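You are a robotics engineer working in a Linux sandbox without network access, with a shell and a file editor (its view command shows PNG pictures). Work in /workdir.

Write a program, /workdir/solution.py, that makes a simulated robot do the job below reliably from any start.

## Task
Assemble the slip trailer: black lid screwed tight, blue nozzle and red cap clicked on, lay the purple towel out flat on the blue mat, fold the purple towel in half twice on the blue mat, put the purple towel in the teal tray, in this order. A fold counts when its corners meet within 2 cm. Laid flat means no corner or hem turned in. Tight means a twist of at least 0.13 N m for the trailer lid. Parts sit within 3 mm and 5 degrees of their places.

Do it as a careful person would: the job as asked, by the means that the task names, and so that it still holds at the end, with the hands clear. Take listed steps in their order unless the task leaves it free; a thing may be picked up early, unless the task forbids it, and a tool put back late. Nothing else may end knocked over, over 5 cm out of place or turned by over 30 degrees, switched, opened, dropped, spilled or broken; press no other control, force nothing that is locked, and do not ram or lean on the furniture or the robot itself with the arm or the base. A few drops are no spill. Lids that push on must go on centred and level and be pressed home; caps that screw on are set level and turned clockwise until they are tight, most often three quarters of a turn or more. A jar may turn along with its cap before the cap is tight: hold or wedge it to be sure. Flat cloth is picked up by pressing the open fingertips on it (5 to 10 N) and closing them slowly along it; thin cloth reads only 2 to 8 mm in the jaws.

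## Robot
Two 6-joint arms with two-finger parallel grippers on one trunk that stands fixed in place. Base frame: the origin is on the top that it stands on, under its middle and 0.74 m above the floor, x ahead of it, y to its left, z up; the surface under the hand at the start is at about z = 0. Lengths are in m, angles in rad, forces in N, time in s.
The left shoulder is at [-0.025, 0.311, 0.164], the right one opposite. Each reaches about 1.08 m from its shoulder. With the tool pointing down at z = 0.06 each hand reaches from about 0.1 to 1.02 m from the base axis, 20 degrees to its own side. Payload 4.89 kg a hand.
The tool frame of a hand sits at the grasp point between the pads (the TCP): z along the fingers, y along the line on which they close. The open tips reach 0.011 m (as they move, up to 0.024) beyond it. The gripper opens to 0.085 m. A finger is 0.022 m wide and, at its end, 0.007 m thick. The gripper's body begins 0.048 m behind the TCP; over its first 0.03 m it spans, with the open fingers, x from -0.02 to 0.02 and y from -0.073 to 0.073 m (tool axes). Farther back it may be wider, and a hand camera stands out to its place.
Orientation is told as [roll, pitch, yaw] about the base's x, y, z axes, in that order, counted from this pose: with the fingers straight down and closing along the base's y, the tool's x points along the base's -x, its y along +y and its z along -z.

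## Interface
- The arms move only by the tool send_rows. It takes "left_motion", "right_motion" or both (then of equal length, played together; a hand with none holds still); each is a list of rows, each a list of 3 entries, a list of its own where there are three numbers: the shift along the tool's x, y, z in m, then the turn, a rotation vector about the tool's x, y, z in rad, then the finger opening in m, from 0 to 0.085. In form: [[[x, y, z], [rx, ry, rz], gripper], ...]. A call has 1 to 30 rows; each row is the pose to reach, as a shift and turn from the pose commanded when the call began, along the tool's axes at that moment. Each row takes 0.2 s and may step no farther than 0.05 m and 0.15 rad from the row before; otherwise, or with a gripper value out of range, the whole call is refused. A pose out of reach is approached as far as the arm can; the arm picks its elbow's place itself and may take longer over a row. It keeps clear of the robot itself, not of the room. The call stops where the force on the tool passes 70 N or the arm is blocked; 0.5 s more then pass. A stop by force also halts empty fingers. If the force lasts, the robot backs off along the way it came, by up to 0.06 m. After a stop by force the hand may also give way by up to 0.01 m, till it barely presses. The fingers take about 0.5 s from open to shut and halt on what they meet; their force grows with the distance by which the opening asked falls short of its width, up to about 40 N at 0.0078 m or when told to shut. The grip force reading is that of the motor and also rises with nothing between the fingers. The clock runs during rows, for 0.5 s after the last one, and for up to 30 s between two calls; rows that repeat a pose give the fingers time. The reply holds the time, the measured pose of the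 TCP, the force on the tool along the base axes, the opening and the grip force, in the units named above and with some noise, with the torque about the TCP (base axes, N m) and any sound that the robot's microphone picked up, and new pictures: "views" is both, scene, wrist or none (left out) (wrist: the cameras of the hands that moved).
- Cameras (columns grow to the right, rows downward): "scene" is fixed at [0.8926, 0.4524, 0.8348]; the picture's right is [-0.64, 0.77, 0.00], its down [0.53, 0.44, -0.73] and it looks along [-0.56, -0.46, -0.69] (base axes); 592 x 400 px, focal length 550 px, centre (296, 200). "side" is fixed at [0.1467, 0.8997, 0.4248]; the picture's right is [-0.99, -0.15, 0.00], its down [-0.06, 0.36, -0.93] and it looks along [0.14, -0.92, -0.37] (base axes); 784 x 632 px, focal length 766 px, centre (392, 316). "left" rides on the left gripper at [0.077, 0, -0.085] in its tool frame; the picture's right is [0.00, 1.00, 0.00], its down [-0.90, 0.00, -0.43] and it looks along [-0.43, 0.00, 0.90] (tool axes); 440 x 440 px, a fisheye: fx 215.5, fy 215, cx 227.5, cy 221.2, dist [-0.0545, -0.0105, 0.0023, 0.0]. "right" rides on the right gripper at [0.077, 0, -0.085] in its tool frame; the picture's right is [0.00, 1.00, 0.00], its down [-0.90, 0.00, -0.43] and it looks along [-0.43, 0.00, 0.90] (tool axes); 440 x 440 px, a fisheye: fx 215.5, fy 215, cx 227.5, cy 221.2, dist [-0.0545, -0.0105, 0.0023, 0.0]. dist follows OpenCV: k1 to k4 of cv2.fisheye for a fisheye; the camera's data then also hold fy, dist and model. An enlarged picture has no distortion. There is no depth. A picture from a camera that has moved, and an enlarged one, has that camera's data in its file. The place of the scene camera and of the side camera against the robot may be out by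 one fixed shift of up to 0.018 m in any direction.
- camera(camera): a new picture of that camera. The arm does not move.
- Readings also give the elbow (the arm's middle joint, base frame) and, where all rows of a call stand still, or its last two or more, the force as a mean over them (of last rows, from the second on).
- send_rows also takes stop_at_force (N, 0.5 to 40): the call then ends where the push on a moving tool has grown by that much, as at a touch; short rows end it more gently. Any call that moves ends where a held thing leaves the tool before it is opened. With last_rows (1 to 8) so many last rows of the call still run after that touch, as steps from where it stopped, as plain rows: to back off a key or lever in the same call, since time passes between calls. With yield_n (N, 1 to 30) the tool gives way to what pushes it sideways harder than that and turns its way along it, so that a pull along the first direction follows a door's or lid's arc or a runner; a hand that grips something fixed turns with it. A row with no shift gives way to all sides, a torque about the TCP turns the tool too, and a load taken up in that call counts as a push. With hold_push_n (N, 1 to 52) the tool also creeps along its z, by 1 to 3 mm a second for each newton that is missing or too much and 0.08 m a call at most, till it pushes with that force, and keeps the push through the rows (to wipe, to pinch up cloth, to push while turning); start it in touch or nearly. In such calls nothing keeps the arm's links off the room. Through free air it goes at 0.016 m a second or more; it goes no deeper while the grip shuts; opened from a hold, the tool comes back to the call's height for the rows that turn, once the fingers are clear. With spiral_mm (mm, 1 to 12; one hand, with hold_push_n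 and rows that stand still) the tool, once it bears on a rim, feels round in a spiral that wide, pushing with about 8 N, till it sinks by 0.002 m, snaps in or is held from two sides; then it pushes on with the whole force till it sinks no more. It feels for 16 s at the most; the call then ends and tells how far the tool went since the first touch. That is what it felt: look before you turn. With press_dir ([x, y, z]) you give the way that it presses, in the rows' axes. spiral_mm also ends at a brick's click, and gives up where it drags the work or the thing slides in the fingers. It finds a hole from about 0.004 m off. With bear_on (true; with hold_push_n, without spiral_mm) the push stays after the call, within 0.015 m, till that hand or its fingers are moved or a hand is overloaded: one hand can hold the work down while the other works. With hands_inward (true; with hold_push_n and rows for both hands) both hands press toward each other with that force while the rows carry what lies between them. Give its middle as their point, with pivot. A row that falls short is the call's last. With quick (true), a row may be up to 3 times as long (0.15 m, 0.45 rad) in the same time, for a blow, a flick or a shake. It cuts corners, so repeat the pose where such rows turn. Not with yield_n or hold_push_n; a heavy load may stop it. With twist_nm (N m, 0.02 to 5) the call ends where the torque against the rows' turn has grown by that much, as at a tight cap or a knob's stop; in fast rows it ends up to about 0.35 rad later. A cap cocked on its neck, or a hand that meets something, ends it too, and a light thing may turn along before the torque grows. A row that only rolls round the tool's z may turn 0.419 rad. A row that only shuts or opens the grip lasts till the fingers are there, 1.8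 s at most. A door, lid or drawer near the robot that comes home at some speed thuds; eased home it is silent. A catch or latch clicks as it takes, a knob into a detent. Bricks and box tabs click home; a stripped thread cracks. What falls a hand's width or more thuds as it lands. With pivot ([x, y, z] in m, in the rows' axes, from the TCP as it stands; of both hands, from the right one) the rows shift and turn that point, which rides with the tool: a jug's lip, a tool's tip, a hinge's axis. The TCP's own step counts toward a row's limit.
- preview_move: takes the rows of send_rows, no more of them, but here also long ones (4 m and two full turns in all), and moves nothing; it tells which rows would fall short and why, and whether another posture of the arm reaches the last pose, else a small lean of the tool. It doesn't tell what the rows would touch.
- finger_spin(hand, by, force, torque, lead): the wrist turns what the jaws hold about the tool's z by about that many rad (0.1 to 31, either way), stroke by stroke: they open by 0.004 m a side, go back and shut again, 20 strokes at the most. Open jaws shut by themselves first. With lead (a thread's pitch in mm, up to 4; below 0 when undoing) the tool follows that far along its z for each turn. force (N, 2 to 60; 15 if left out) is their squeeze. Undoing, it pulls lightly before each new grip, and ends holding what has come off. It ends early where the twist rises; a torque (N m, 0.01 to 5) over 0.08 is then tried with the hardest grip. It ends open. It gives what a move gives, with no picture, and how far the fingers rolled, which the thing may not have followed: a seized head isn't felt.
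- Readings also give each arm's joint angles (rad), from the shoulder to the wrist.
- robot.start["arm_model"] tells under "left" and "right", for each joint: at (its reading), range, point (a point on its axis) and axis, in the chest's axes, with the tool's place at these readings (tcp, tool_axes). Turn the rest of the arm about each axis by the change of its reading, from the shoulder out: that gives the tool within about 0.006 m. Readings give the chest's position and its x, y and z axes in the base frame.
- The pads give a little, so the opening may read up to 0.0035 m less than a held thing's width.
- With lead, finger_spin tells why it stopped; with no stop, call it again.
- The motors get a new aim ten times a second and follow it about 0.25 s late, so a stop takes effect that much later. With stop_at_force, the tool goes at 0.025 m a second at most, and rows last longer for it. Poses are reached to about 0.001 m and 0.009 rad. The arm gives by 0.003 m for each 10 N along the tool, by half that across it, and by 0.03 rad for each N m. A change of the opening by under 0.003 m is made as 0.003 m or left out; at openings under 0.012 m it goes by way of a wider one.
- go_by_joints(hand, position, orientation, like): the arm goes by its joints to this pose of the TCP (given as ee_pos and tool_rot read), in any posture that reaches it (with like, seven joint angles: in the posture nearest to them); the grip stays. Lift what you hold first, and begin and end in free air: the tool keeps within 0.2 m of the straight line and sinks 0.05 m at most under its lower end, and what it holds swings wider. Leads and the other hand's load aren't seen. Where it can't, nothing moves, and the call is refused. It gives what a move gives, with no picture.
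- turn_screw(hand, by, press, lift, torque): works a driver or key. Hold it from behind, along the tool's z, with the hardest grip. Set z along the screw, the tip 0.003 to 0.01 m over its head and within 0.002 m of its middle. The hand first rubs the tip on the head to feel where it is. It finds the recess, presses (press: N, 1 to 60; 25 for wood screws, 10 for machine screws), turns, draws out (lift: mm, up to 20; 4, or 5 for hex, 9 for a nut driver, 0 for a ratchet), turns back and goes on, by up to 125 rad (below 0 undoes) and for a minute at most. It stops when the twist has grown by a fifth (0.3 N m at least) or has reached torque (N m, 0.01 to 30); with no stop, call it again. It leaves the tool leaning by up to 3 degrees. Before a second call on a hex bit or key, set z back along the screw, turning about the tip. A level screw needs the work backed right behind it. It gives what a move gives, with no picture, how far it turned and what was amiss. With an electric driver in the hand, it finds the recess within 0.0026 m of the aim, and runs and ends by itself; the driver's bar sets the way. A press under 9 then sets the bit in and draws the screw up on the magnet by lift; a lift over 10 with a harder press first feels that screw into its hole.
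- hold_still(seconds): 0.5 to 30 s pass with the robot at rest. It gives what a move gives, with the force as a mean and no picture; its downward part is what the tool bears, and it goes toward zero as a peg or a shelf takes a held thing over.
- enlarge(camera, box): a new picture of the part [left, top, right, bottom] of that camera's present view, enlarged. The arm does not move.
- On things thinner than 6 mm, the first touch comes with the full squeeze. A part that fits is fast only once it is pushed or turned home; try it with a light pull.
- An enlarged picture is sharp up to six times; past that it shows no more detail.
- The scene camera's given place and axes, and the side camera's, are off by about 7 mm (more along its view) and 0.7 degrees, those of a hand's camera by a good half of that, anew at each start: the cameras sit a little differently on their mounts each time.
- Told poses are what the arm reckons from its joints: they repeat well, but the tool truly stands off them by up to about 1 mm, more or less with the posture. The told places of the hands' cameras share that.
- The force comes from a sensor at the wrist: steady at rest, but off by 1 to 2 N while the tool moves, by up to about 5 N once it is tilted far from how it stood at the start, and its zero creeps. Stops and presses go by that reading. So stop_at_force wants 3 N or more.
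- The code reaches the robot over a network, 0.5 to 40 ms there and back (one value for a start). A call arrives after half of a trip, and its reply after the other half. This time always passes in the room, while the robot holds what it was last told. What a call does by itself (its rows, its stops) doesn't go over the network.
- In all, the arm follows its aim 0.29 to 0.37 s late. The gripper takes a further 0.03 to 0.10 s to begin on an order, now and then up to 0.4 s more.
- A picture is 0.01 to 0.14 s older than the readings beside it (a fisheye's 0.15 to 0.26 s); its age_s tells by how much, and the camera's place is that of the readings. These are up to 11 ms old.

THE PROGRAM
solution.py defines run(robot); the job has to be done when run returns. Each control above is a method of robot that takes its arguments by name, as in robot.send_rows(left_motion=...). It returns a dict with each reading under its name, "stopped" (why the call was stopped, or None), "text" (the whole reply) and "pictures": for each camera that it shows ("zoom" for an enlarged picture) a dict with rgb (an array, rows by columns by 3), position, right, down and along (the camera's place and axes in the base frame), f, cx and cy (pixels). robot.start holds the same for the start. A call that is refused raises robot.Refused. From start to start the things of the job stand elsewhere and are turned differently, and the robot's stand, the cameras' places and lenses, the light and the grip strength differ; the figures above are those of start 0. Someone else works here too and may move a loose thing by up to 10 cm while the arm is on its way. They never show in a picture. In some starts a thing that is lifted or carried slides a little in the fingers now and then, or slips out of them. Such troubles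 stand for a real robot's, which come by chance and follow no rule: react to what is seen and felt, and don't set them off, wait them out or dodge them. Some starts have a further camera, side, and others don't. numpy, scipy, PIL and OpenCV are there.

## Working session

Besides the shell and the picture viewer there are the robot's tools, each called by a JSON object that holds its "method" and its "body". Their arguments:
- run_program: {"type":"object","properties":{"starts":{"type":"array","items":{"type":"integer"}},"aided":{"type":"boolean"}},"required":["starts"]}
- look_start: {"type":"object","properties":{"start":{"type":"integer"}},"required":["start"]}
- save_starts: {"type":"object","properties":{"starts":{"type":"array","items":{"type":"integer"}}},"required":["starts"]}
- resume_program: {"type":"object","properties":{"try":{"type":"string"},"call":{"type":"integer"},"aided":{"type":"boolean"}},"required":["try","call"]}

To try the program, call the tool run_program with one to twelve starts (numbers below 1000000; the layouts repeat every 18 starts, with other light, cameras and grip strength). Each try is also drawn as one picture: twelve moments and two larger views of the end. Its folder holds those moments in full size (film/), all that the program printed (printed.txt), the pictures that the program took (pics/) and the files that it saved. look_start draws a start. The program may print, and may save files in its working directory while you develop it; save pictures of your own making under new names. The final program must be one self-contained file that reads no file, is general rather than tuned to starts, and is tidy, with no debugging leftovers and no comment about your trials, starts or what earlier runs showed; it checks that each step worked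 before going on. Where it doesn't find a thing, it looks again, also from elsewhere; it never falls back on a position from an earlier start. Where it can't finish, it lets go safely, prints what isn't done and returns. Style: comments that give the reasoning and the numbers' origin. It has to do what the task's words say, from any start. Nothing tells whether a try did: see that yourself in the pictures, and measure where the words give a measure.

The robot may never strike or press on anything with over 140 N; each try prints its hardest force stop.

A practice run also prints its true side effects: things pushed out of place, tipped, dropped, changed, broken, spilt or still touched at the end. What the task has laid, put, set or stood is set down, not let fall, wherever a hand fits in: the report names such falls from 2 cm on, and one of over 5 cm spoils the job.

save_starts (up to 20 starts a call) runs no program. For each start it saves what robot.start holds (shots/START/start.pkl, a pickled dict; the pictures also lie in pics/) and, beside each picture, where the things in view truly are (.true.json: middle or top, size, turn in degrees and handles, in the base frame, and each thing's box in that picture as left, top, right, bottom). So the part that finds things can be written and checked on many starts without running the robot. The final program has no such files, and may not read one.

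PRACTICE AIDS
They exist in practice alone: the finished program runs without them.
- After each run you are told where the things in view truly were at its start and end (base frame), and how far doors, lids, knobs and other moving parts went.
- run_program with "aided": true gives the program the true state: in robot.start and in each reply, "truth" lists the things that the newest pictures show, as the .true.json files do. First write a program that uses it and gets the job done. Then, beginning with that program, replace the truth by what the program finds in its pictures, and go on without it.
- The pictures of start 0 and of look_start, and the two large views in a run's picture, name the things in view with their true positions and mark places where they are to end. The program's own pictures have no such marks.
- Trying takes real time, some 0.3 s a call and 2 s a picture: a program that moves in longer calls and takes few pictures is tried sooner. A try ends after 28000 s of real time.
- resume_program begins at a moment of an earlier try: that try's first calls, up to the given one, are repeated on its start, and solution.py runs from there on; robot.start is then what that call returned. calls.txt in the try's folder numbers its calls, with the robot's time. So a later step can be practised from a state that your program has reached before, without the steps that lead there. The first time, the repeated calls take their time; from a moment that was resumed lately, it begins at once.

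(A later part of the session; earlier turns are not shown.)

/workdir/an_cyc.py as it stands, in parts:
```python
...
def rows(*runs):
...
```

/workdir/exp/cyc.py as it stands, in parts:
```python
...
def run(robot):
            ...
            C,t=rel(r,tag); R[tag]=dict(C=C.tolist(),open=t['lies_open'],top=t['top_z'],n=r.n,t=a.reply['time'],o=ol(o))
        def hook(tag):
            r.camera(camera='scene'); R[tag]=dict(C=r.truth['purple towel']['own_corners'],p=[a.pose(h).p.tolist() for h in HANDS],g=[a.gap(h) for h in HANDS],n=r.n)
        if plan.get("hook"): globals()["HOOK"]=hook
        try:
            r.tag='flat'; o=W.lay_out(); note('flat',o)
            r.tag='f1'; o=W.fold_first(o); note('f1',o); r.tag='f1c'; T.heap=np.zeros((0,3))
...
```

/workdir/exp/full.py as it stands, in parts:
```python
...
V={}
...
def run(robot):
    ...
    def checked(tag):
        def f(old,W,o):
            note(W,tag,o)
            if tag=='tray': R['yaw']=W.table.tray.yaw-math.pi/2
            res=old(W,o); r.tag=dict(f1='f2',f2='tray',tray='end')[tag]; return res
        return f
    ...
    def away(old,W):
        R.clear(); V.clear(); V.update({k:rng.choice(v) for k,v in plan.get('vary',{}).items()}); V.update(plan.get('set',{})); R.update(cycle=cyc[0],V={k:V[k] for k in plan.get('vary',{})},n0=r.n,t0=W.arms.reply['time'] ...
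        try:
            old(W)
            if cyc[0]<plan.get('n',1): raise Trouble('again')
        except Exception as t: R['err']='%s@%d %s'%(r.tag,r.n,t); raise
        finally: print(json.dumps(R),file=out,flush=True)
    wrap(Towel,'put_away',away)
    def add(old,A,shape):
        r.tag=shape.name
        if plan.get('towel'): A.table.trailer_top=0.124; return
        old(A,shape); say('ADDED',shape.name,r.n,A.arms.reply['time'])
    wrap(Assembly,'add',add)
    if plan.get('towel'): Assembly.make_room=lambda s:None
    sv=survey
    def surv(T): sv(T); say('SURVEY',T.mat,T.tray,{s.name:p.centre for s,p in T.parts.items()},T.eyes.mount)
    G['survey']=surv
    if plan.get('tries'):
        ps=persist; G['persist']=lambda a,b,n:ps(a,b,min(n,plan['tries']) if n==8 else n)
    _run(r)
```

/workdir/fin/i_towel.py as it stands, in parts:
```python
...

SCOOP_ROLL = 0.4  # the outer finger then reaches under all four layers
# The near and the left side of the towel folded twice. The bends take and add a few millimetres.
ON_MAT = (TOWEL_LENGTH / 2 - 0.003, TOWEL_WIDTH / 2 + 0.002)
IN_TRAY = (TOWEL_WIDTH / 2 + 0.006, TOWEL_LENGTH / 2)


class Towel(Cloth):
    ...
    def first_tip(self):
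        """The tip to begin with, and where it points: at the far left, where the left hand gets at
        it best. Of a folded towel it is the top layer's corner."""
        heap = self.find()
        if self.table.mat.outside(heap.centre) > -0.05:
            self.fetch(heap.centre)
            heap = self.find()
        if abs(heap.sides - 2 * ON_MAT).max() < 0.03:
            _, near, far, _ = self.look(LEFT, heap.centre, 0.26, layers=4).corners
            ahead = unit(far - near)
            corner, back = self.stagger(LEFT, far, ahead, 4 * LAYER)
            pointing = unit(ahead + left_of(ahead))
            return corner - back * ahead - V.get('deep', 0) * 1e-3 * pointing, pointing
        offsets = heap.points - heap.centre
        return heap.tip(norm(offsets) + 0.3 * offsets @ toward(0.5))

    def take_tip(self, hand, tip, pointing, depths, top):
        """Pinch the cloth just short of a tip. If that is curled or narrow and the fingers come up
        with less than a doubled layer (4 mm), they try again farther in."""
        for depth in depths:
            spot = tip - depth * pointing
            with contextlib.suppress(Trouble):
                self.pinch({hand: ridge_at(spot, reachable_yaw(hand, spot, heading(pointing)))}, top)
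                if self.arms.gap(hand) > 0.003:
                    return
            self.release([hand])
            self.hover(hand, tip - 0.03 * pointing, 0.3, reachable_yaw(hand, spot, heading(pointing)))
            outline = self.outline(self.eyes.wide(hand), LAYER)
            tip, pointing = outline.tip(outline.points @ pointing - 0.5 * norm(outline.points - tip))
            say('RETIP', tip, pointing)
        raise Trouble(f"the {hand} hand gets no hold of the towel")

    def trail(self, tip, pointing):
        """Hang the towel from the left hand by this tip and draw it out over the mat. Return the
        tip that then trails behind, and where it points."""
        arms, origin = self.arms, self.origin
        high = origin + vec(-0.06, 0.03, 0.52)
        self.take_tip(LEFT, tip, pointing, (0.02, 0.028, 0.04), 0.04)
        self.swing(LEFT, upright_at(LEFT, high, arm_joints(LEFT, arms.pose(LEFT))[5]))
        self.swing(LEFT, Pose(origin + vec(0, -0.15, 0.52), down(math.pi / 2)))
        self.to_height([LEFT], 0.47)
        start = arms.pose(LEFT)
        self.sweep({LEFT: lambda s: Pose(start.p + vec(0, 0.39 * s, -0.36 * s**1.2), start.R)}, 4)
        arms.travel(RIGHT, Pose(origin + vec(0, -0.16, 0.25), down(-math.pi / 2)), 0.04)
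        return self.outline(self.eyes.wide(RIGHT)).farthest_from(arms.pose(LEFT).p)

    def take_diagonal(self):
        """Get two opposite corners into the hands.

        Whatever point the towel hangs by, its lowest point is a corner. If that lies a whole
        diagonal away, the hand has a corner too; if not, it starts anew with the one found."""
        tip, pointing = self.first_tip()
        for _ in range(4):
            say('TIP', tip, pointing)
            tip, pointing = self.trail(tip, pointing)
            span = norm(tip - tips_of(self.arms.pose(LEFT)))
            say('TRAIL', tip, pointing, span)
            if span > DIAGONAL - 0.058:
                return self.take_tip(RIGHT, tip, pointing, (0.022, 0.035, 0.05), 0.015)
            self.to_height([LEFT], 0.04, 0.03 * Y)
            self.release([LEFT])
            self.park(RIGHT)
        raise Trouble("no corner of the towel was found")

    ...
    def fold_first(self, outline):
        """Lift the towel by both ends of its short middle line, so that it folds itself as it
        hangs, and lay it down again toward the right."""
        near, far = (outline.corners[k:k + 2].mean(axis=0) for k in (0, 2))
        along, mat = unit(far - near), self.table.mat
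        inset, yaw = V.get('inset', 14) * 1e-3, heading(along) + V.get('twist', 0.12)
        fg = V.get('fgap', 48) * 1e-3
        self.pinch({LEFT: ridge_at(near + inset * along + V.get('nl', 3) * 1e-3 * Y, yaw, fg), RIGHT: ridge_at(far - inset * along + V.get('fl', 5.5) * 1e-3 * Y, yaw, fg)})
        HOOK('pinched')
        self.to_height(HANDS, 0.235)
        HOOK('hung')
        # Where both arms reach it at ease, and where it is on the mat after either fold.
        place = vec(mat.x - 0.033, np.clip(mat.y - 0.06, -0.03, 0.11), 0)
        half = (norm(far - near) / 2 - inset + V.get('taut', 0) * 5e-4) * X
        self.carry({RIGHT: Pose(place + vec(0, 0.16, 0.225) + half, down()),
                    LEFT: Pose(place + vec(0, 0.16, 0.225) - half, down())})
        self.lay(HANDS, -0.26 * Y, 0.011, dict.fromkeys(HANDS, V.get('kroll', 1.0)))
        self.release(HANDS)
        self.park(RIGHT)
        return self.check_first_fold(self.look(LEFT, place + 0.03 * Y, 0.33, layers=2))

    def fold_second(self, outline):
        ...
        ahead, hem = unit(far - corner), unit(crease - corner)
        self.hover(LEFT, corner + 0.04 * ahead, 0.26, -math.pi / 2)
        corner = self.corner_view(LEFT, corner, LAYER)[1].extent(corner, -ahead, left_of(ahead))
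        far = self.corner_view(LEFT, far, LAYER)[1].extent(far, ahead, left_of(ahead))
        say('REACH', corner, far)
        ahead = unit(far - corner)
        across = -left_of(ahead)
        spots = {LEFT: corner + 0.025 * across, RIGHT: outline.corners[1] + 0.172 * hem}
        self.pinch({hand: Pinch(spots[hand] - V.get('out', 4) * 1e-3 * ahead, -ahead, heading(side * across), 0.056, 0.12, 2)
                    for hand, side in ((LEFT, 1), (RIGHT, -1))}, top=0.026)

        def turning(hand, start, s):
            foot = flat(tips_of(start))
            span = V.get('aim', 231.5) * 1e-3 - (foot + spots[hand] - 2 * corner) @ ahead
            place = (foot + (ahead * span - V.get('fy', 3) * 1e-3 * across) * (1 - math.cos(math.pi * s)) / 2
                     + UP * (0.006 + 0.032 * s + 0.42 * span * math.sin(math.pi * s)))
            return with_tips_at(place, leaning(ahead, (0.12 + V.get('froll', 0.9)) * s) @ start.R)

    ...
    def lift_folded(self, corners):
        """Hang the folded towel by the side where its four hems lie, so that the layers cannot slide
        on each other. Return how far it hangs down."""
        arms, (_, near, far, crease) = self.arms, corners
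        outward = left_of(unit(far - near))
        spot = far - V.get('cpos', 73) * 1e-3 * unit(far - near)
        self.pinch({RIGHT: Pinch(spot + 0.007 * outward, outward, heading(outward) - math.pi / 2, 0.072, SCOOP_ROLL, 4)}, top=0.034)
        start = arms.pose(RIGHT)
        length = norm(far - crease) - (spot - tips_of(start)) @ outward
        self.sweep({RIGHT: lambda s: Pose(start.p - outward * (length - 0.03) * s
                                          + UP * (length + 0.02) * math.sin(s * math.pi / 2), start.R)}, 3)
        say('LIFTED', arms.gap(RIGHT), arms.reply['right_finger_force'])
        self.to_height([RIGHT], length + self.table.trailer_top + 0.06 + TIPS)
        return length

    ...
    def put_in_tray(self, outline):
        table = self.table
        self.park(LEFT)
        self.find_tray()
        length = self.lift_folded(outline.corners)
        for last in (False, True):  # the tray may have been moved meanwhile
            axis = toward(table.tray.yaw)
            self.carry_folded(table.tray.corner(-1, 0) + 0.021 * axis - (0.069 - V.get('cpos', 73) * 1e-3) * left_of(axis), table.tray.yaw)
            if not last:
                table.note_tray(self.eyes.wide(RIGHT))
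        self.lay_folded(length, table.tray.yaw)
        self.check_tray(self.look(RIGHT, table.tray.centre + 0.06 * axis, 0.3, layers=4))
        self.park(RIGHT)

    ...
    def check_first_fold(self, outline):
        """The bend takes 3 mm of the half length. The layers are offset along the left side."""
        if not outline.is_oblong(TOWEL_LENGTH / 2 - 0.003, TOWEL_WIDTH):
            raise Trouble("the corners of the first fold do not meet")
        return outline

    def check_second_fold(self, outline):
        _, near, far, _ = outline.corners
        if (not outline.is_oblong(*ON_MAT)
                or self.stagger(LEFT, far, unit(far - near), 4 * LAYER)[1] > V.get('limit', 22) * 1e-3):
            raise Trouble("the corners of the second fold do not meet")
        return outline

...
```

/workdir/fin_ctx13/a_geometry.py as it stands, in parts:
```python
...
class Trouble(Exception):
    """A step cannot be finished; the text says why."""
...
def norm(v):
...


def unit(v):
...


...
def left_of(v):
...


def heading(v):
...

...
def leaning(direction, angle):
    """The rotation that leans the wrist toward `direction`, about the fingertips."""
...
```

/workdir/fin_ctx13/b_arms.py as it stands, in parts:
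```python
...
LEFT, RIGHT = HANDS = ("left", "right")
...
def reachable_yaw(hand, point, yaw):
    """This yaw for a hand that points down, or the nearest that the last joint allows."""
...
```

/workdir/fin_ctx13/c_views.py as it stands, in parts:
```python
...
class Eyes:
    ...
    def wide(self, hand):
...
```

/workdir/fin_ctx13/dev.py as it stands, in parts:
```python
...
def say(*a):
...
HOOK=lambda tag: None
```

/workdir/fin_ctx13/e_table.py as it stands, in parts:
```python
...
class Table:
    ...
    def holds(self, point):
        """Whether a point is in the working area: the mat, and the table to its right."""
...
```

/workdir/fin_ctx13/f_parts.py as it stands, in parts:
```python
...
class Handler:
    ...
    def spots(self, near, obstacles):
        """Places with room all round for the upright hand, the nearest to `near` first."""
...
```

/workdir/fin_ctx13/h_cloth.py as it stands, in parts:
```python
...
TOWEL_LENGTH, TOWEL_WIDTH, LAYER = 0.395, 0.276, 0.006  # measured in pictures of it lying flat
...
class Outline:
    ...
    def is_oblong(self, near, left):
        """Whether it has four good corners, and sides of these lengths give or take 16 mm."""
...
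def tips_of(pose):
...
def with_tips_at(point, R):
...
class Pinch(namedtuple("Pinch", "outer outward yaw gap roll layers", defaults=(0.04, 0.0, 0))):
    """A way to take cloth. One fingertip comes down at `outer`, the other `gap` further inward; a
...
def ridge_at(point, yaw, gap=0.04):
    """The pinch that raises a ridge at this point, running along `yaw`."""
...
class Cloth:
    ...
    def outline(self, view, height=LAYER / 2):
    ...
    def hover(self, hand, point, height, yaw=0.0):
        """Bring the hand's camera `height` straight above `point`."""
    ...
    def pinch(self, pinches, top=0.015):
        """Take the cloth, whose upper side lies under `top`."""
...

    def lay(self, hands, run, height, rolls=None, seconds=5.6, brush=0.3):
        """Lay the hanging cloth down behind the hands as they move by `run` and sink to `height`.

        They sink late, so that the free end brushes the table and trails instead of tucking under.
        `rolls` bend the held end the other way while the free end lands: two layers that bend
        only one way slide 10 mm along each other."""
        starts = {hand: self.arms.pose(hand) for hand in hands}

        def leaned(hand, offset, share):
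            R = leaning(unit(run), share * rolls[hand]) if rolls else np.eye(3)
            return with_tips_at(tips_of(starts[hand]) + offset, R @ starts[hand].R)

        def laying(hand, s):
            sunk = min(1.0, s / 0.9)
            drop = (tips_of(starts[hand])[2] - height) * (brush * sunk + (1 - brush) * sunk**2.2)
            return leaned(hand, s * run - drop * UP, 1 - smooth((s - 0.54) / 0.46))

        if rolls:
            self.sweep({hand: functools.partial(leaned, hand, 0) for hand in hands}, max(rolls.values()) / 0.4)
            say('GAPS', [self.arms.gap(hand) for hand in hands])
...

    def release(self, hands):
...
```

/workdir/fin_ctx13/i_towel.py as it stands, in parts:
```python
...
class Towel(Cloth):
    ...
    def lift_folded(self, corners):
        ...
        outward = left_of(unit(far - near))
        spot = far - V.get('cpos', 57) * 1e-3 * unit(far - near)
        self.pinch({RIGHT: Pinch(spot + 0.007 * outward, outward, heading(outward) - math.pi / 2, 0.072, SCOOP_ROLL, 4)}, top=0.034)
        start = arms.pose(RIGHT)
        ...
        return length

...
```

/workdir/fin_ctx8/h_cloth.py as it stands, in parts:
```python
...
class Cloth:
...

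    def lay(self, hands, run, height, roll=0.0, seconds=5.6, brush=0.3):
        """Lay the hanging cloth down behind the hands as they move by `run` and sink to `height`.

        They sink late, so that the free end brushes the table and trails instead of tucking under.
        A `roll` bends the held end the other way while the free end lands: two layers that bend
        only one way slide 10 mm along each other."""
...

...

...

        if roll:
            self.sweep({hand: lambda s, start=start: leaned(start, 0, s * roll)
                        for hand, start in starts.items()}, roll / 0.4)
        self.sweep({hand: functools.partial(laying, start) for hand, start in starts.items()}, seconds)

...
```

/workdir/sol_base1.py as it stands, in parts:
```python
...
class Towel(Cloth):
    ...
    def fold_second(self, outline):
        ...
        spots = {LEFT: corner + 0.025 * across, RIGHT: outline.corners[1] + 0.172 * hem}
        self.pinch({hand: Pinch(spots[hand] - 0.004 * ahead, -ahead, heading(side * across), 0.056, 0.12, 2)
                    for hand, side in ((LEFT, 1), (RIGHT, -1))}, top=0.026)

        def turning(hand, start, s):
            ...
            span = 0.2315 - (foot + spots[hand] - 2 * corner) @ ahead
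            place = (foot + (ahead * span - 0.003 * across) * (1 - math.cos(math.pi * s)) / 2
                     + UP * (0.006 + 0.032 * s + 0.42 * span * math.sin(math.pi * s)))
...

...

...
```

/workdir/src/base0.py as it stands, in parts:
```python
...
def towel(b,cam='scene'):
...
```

```bash
cd /workdir && cat > /tmp/ed.py <<'E'
import re
p='/workdir/fin/i_towel.py'; s=open(p).read()
def rep(a,b):
    global s
    assert s.count(a)==1,(s.count(a),a); s=s.replace(a,b)
rep('''SCOOP_ROLL = 0.4  # the outer finger then reaches under all four layers
# The near and the left side of the towel folded twice. The bends take and add a few millimetres.
ON_MAT = (TOWEL_LENGTH / 2 - 0.003, TOWEL_WIDTH / 2 + 0.002)
IN_TRAY = (TOWEL_WIDTH / 2 + 0.006, TOWEL_LENGTH / 2)
''','''# In the second fold the outer layer goes round the inner one, which costs it some 27 mm of length:
# more than the 20 mm allowed. So the first fold sets the upper layer about 11 mm along the crease,
# by jaws turned a little off the middle line, and the lower and the upper corners share the loss.
FOLD_TWIST = 0.12
FOLD_INSET = 0.014  # half a finger's width and 3 mm: the pads are just within the hem
FOLD_ASIDE = {LEFT: 0.003, RIGHT: 0.0055}  # the towel is out of square; its crease lies this far left
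FLAP = 0.0445  # of cloth, gathered in jaws opened to 56 mm; let go, it unrolls ahead of the tips
SCOOP_ROLL = 0.4  # the outer finger then reaches under all four layers
MAX_STAGGER = 0.022  # the 20 mm allowed, and what a picture of it may be off by

# The near and the left side of the folded towel. The bends take and add a few millimetres.
FOLDED_ONCE = (TOWEL_LENGTH / 2 - 0.003, TOWEL_WIDTH)
ON_MAT = (TOWEL_LENGTH / 2 - 0.003, TOWEL_WIDTH / 2 + 0.002)
IN_TRAY = (TOWEL_WIDTH / 2 + 0.006, TOWEL_LENGTH / 2)
''')
rep('''            pointing = unit(ahead + left_of(ahead))
            return corner - back * ahead - V.get('deep', 0) * 1e-3 * pointing, pointing
''','''            return corner - back * ahead, unit(ahead + left_of(ahead))
''')
rep('''        inset, yaw = V.get('inset', 14) * 1e-3, heading(along) + V.get('twist', 0.12)
        fg = V.get('fgap', 48) * 1e-3
        self.pinch({LEFT: ridge_at(near + inset * along + V.get('nl', 3) * 1e-3 * Y, yaw, fg), RIGHT: ridge_at(far - inset * along + V.get('fl', 5.5) * 1e-3 * Y, yaw, fg)})
''','''        spots = {LEFT: near + FOLD_INSET * along, RIGHT: far - FOLD_INSET * along}
        self.pinch({hand: ridge_at(spots[hand] + FOLD_ASIDE[hand] * Y, heading(along) + FOLD_TWIST, 0.048)
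                    for hand in HANDS})
''')
rep("half = (norm(far - near) / 2 - inset + V.get('taut', 0) * 5e-4) * X","half = norm(spots[RIGHT] - spots[LEFT]) / 2 * X")
rep("dict.fromkeys(HANDS, V.get('kroll', 1.0)))","roll=1.0)")
rep('''        self.pinch({hand: Pinch(spots[hand] - V.get('out', 4) * 1e-3 * ahead, -ahead, heading(side * across), 0.056, 0.12, 2)
''','''        self.pinch({hand: Pinch(spots[hand] - 0.004 * ahead, -ahead, heading(side * across), 0.056, 0.12, 2)
''')
rep("span = V.get('aim', 231.5) * 1e-3 - (foot","span = TOWEL_WIDTH - FLAP - (foot")
rep("V.get('fy', 3) * 1e-3 * across","0.003 * across")
rep("(0.12 + V.get('froll', 0.9)) * s)","1.02 * s)")
rep('''        spot = far - V.get('cpos', 57) * 1e-3 * unit(far - near)
''' .replace('57','73'),'''        spot = (near + far) / 2
''')
rep('''        self.pinch({RIGHT: Pinch(spot + 0.007 * outward, outward, heading(outward) - math.pi / 2, 0.072, SCOOP_ROLL, 4)}, top=0.034)
''','''        scoop = Pinch(spot + 0.007 * outward, outward, heading(outward) - math.pi / 2, 0.072, SCOOP_ROLL, 4)
        self.pinch({RIGHT: scoop}, top=0.034)
''')
rep(" - (0.069 - V.get('cpos', 73) * 1e-3) * left_of(axis), table.tray.yaw)",", table.tray.yaw)")
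s=s.replace("V.get('limit', 22) * 1e-3","MAX_STAGGER")
rep('''        """The bend takes 3 mm of the half length. The layers are offset along the left side."""
        if not outline.is_oblong(TOWEL_LENGTH / 2 - 0.003, TOWEL_WIDTH):''','''        if not outline.is_oblong(*FOLDED_ONCE):''')
open(p,'w').write(s)
p='/workdir/fin/h_cloth.py'; s=open(p).read()
rep("def lay(self, hands, run, height, rolls=None, seconds=5.6, brush=0.3):","def lay(self, hands, run, height, roll=0.0, seconds=5.6, brush=0.3):")
rep("`rolls` bend the held end","A `roll` bends the held end")
rep("            R = leaning(unit(run), share * rolls[hand]) if rolls else np.eye(3)\n            return with_tips_at(tips_of(starts[hand]) + offset, R @ starts[hand].R)","            R = leaning(unit(run), share * roll) @ starts[hand].R\n            return with_tips_at(tips_of(starts[hand]) + offset, R)")
rep("        if rolls:\n","        if roll:\n"); rep("max(rolls.values()) / 0.4","roll / 0.4")
open(p,'w').write(s)
p='/workdir/exp/full.py'; s=open(p).read()
rep("V.update(plan.get('set',{}));","V.update(plan.get('set',{})); G.update({k:v for k,v in V.items() if k.isupper()});")
open(p,'w').write(s)
E
python3 /tmp/ed.py && grep -n "V.get" fin/*.py; python3 mkfinal.py /tmp/f.py; cat > lint.py <<'E'
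# unused names and long lines of a built file
import ast,sys,re,collections
src=open(sys.argv[1]).read(); t=ast.parse(src)
used=collections.Counter(n.id for n in ast.walk(t) if isinstance(n,ast.Name) and isinstance(n.ctx,ast.Load))+collections.Counter(n.attr for n in ast.walk(t) if isinstance(n,ast.Attribute) and isinstance(n.ctx,ast.Load))
for n in ast.walk(t):
    if isinstance(n,(ast.FunctionDef,ast.ClassDef)) and not used[n.name] and not n.name.startswith('__') and n.name!='run': print('unused def',n.name,n.lineno)
    if isinstance(n,ast.Attribute) and isinstance(n.ctx,ast.Store) and not used[n.attr]: print('unused attr',n.attr,n.lineno)
    if isinstance(n,ast.FunctionDef):
        L={m.id for m in ast.walk(n) if isinstance(m,ast.Name) and isinstance(m.ctx,ast.Load)}
        for m in ast.walk(n):
            if isinstance(m,ast.Name) and isinstance(m.ctx,ast.Store) and m.id not in L and m.id!='_': print('unused local',m.id,m.lineno)
            if isinstance(m,ast.arg) and m.arg not in L and m.arg!='self': print('unused arg',m.arg,m.lineno)
    if isinstance(n,(ast.Import,ast.ImportFrom)):
        for a in n.names:
            if not used[a.asname or a.name]: print('unused import',a.name)
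for n in t.body:
    if isinstance(n,ast.Assign):
        for m in ast.walk(n):
            if isinstance(m,ast.Name) and isinstance(m.ctx,ast.Store) and not used[m.id]: print('unused global',m.id)
import builtins
defined={n.id for n in ast.walk(t) if isinstance(n,ast.Name) and isinstance(n.ctx,ast.Store)}|{n.name for n in ast.walk(t) if isinstance(n,(ast.FunctionDef,ast.ClassDef,ast.ExceptHandler))}|{n.arg for n in ast.walk(t) if isinstance(n,ast.arg)}|{a.asname or a.name for n in ast.walk(t) if isinstance(n,(ast.Import,ast.ImportFrom)) for a in n.names}|set(dir(builtins))
print('undefined',{n.id for n in ast.walk(t) if isinstance(n,ast.Name)}-defined)
W=int(sys.argv[2]) if len(sys.argv)>2 else 110
for i,l in enumerate(src.splitlines(),1):
    if len(l)>W: print(i,len(l),l.strip()[:70])
E
python3 lint.py /tmp/f.py 108
```

```text
2016 lines []
unused arg mat 547
unused arg mat 552
unused arg mat 557
unused local width 965
undefined set()
796 109 box = Rectangle(box.x, box.y, box.yaw % math.pi - math.pi / 2, box.wid
824 119 boxes = [box for _, box in outlines(view, shape, self.mat, shape.lengt
827 121 and not (bottle and bottle.outside(view, view.project(box.centre + sha
833 111 places = [place for place in self.sightings(view, shape) if norm(flat(
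1080 114 abs(part.axis[2]) > 0.95 or self.roomy_grips(there, stand_up_grips(the
1090 116 return self.pick(part, self.roomy_grips(part, [upright_grip(part, yaw)
1142 114 fits = [fit_outline(view, pixels, lambda x, y: shape.standing(x, y, fl
1424 115 dx, dy, x, y = cv2.fitLine(side[:, :2].astype(np.float32) * 1000, cv2.
1520 116 self.hover(hand, corner - 0.008 * ahead, 0.2, heading(ahead) + (math.p
1524 114 pixels = view.project(corner + height * UP - back[..., None] * ahead -
1695 112 options.append((share + 0.05 * table.joint_travel(pinch.pose(0)) - 10 
1784 115 self.pinch({RIGHT: Pinch(peak - 0.014 * hem - 0.006 * left_of(hem), le
1806 115 arms.send({hand: [(arms.pose(hand), gap) for gap in (0.024, 0.024, *np
1820 116 tips.append((flat(view.on_level(view.project(tip + LAYER / 2 * UP), 0.
1907 119 goal = with_tips_at(place + tips_of(start)[2] * UP, leaning(toward(yaw
1916 130 arms.send({RIGHT: [(Pose(pose.p + opening * (gap - 0.02) / 2, pose.R),
1960 111 for along, across, height, yaw in ((0.4, -0.4, 0.25, 1.5), (0.1, 0.3, 
```

```bash
cd /workdir && cat > /tmp/a.py <<'E'
import re,sys
from an_cyc import *
first=[]
for R in rows('070','076','077','081'):
    L=R['log']; ev=[]
    for l in L.split('\n'):
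        if l.startswith('TOOK'): ev.append(l.split()[1][0]+'%d'%round(1e4*float(l.split()[2])))
        if l.startswith('TRAIL'): ev.append('>%d'%round(1e3*float(l.split()[-1])))
        if l.startswith('RETIP'): ev.append('re')
    if R['cycle']==0: first.append(''.join(ev))
    else: print(R['start'],R['cycle'],' '.join(ev),'FLAT' if 'flat' in R else R.get('err','')[:50])
print(' '.join(first))
E
./py /tmp/a.py
```

```text
108 1 l41 >430 r43 FLAT
108 2 l75 >288 l43 >294 l133 >283 l49 >293 flat@453 no corner of the towel was found
109 1 l80 >281 l72 >243 l44 flat@246 the left hand has no hold of the towel
109 2 l76 >258 l44 >457 r48 FLAT
110 1  flat@193 the right hand has no hold of the towel
110 2 l68 >414 l39 >449 r60 FLAT
111 1  flat@189 the right hand has no hold of the towel
111 2 l77 >347 l32 >463 r40 flat@281 a corner of the towel is not where it sho
112 1  flat@164 the towel lies where the hand cannot get 
113 1 l64 >425 r48 FLAT
113 2  flat@380 the right hand has no hold of the towel
114 1 l76 >433 r44 FLAT
114 2 l44 >425 r40 FLAT
115 1  flat@190 the right hand has no hold of the towel
115 2 l76 >277 l40 >320 l48 flat@252 a move ended early (stopped in row 10 (le
116 1  flat@190 the right hand has no hold of the towel
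116 2 l53 >274 l53 >326 re re l36 >422 l31 flat@297 a move ended early (stopped in row 10 (le
117 1 l34 >415 l34 >420 l46 >436 r42 FLAT
117 2 l87 >217 l61 >291 l34 flat@453 the left hand has no hold of the towel
118 1 l48 >296 l44 >272 l40 >456 r40 FLAT
118 2 l77 >298 l53 >296 l44 >442 r35 FLAT
119 1 l64 >418 l41 >428 r49 flat@297 a corner of the towel is not where it sho
119 2 l43 >462 r81 flat@348 a corner of the towel is not where it sho
>459 >455 >461 >458 >437 >430 >428 >444 >440 >451 >458 >460 >455 >460 >437 >458 >457 >448 >462 >459 >451 >458 >460 l41>456r43 l40>446r40 l44>460r44 l35>458r45 l39>460r44 l39>460r39 l40>462r44 l52>460r44 l45>460r45 l34>459r46 l44>449r40 l41>432r43 l47>459r43 l41>464r41 l52>462r49 l48>443r40 l40>455r40 l41>459r41 l40>461r61 l48>458r36 l41>451r41 l39>455r44 l40>461r43 l35>461r44
```

```bash
cd /workdir && cat > /tmp/ed.py <<'E'
p='/workdir/fin/i_towel.py'; s=open(p).read()
def rep(a,b):
    global s
    assert s.count(a)==1,(s.count(a),a); s=s.replace(a,b)
a=s.index('    def take_tip('); b=s.index('    def trail(')
s=s[:a]+'''    def take_tip(self, hand, tip, pointing, top):
        """Pinch one layer just short of a tip; doubled in the jaws, it reads 3 to 6 mm. With less, the
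        tip is curled or narrow, and the fingers try again farther in. With more, they have a second
        layer too, and try again with a narrower opening."""
        arms, depth, gap = self.arms, 0.02 if hand == LEFT else 0.022, V.pop('g0', 0.04)
        depth = V.pop('d0', depth)
        for last in (False, False, False, True):
            spot = tip - depth * pointing
            yaw = reachable_yaw(hand, spot, heading(pointing))
            with contextlib.suppress(Trouble):
                self.pinch({hand: ridge_at(spot, yaw, gap)}, top)
            say('TRIED', hand, depth, gap, arms.gap(hand))
            if arms.gap(hand) < 0.003 or not self.holds(hand):
                depth += 0.01
            elif arms.gap(hand) > 0.0062 and not last:
                gap = max(0.022, gap - V.get('dg', 0.01))
            else:
                return
            self.release([hand])
            self.hover(hand, tip - 0.03 * pointing, 0.3, yaw)
            outline = self.outline(self.eyes.wide(hand), LAYER)
            tip, pointing = outline.tip(outline.points @ pointing - 0.5 * norm(outline.points - tip))
            say('RETIP', tip, pointing)
        raise Trouble(f"the {hand} hand gets no hold of the towel")

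'''+s[b:]
rep("self.take_tip(LEFT, tip, pointing, (0.02, 0.028, 0.04), 0.04)","self.take_tip(LEFT, tip, pointing, 0.04)")
rep("self.take_tip(RIGHT, tip, pointing, (0.022, 0.035, 0.05), 0.015)","self.take_tip(RIGHT, tip, pointing, 0.015)")
rep("            return corner - back * ahead, unit(","            HOOK('stack')\n            return corner - back * ahead, unit(")
open(p,'w').write(s)
p='/workdir/exp/full.py'; s=open(p).read()
rep("            res=old(W,o);","            if plan.get('fail')==tag and cyc[0]<=plan.get('nfail',1): raise Trouble('forced')\n            res=old(W,o);")
rep("    sv=survey\n","""    def hook(tag):
        if tag=='stack' and 'sg' in V: V['g0'],V['d0']=V['sg'],V['sd']
    G['HOOK']=hook
    sv=survey\n""")
open(p,'w').write(s)
E
python3 /tmp/ed.py; cat > an_redo.py <<'E'
import re,sys
from an_cyc import *
for R in rows(*sys.argv[1:]):
    L=R['log']; ev=[]
    for l in L.split('\n'):
        w=l.split()
        if l.startswith('TRIED'): ev.append('%s(%d,%d)%d'%(w[1][0],round(1e3*float(w[2])),round(1e3*float(w[3])),round(1e4*float(w[4]))))
        if l.startswith('TRAIL'): ev.append('>%d'%round(1e3*float(w[-1])))
    print('%d.%d'%(R['start'],R['cycle']),' '.join(ev),'FLAT' if 'flat' in R else '',' '.join('%s=%.0f'%(t,R[t+'x']) for t in('f2','tray') if t in R),R.get('err','')[:60])
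E
./b.sh exp/full.py '[{"towel":1,"tries":4,"fail":"f2","vary":{"sg":[0.032,0.026],"sd":[0.018,0.028]}}]'
```

```text
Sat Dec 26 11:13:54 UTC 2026
```

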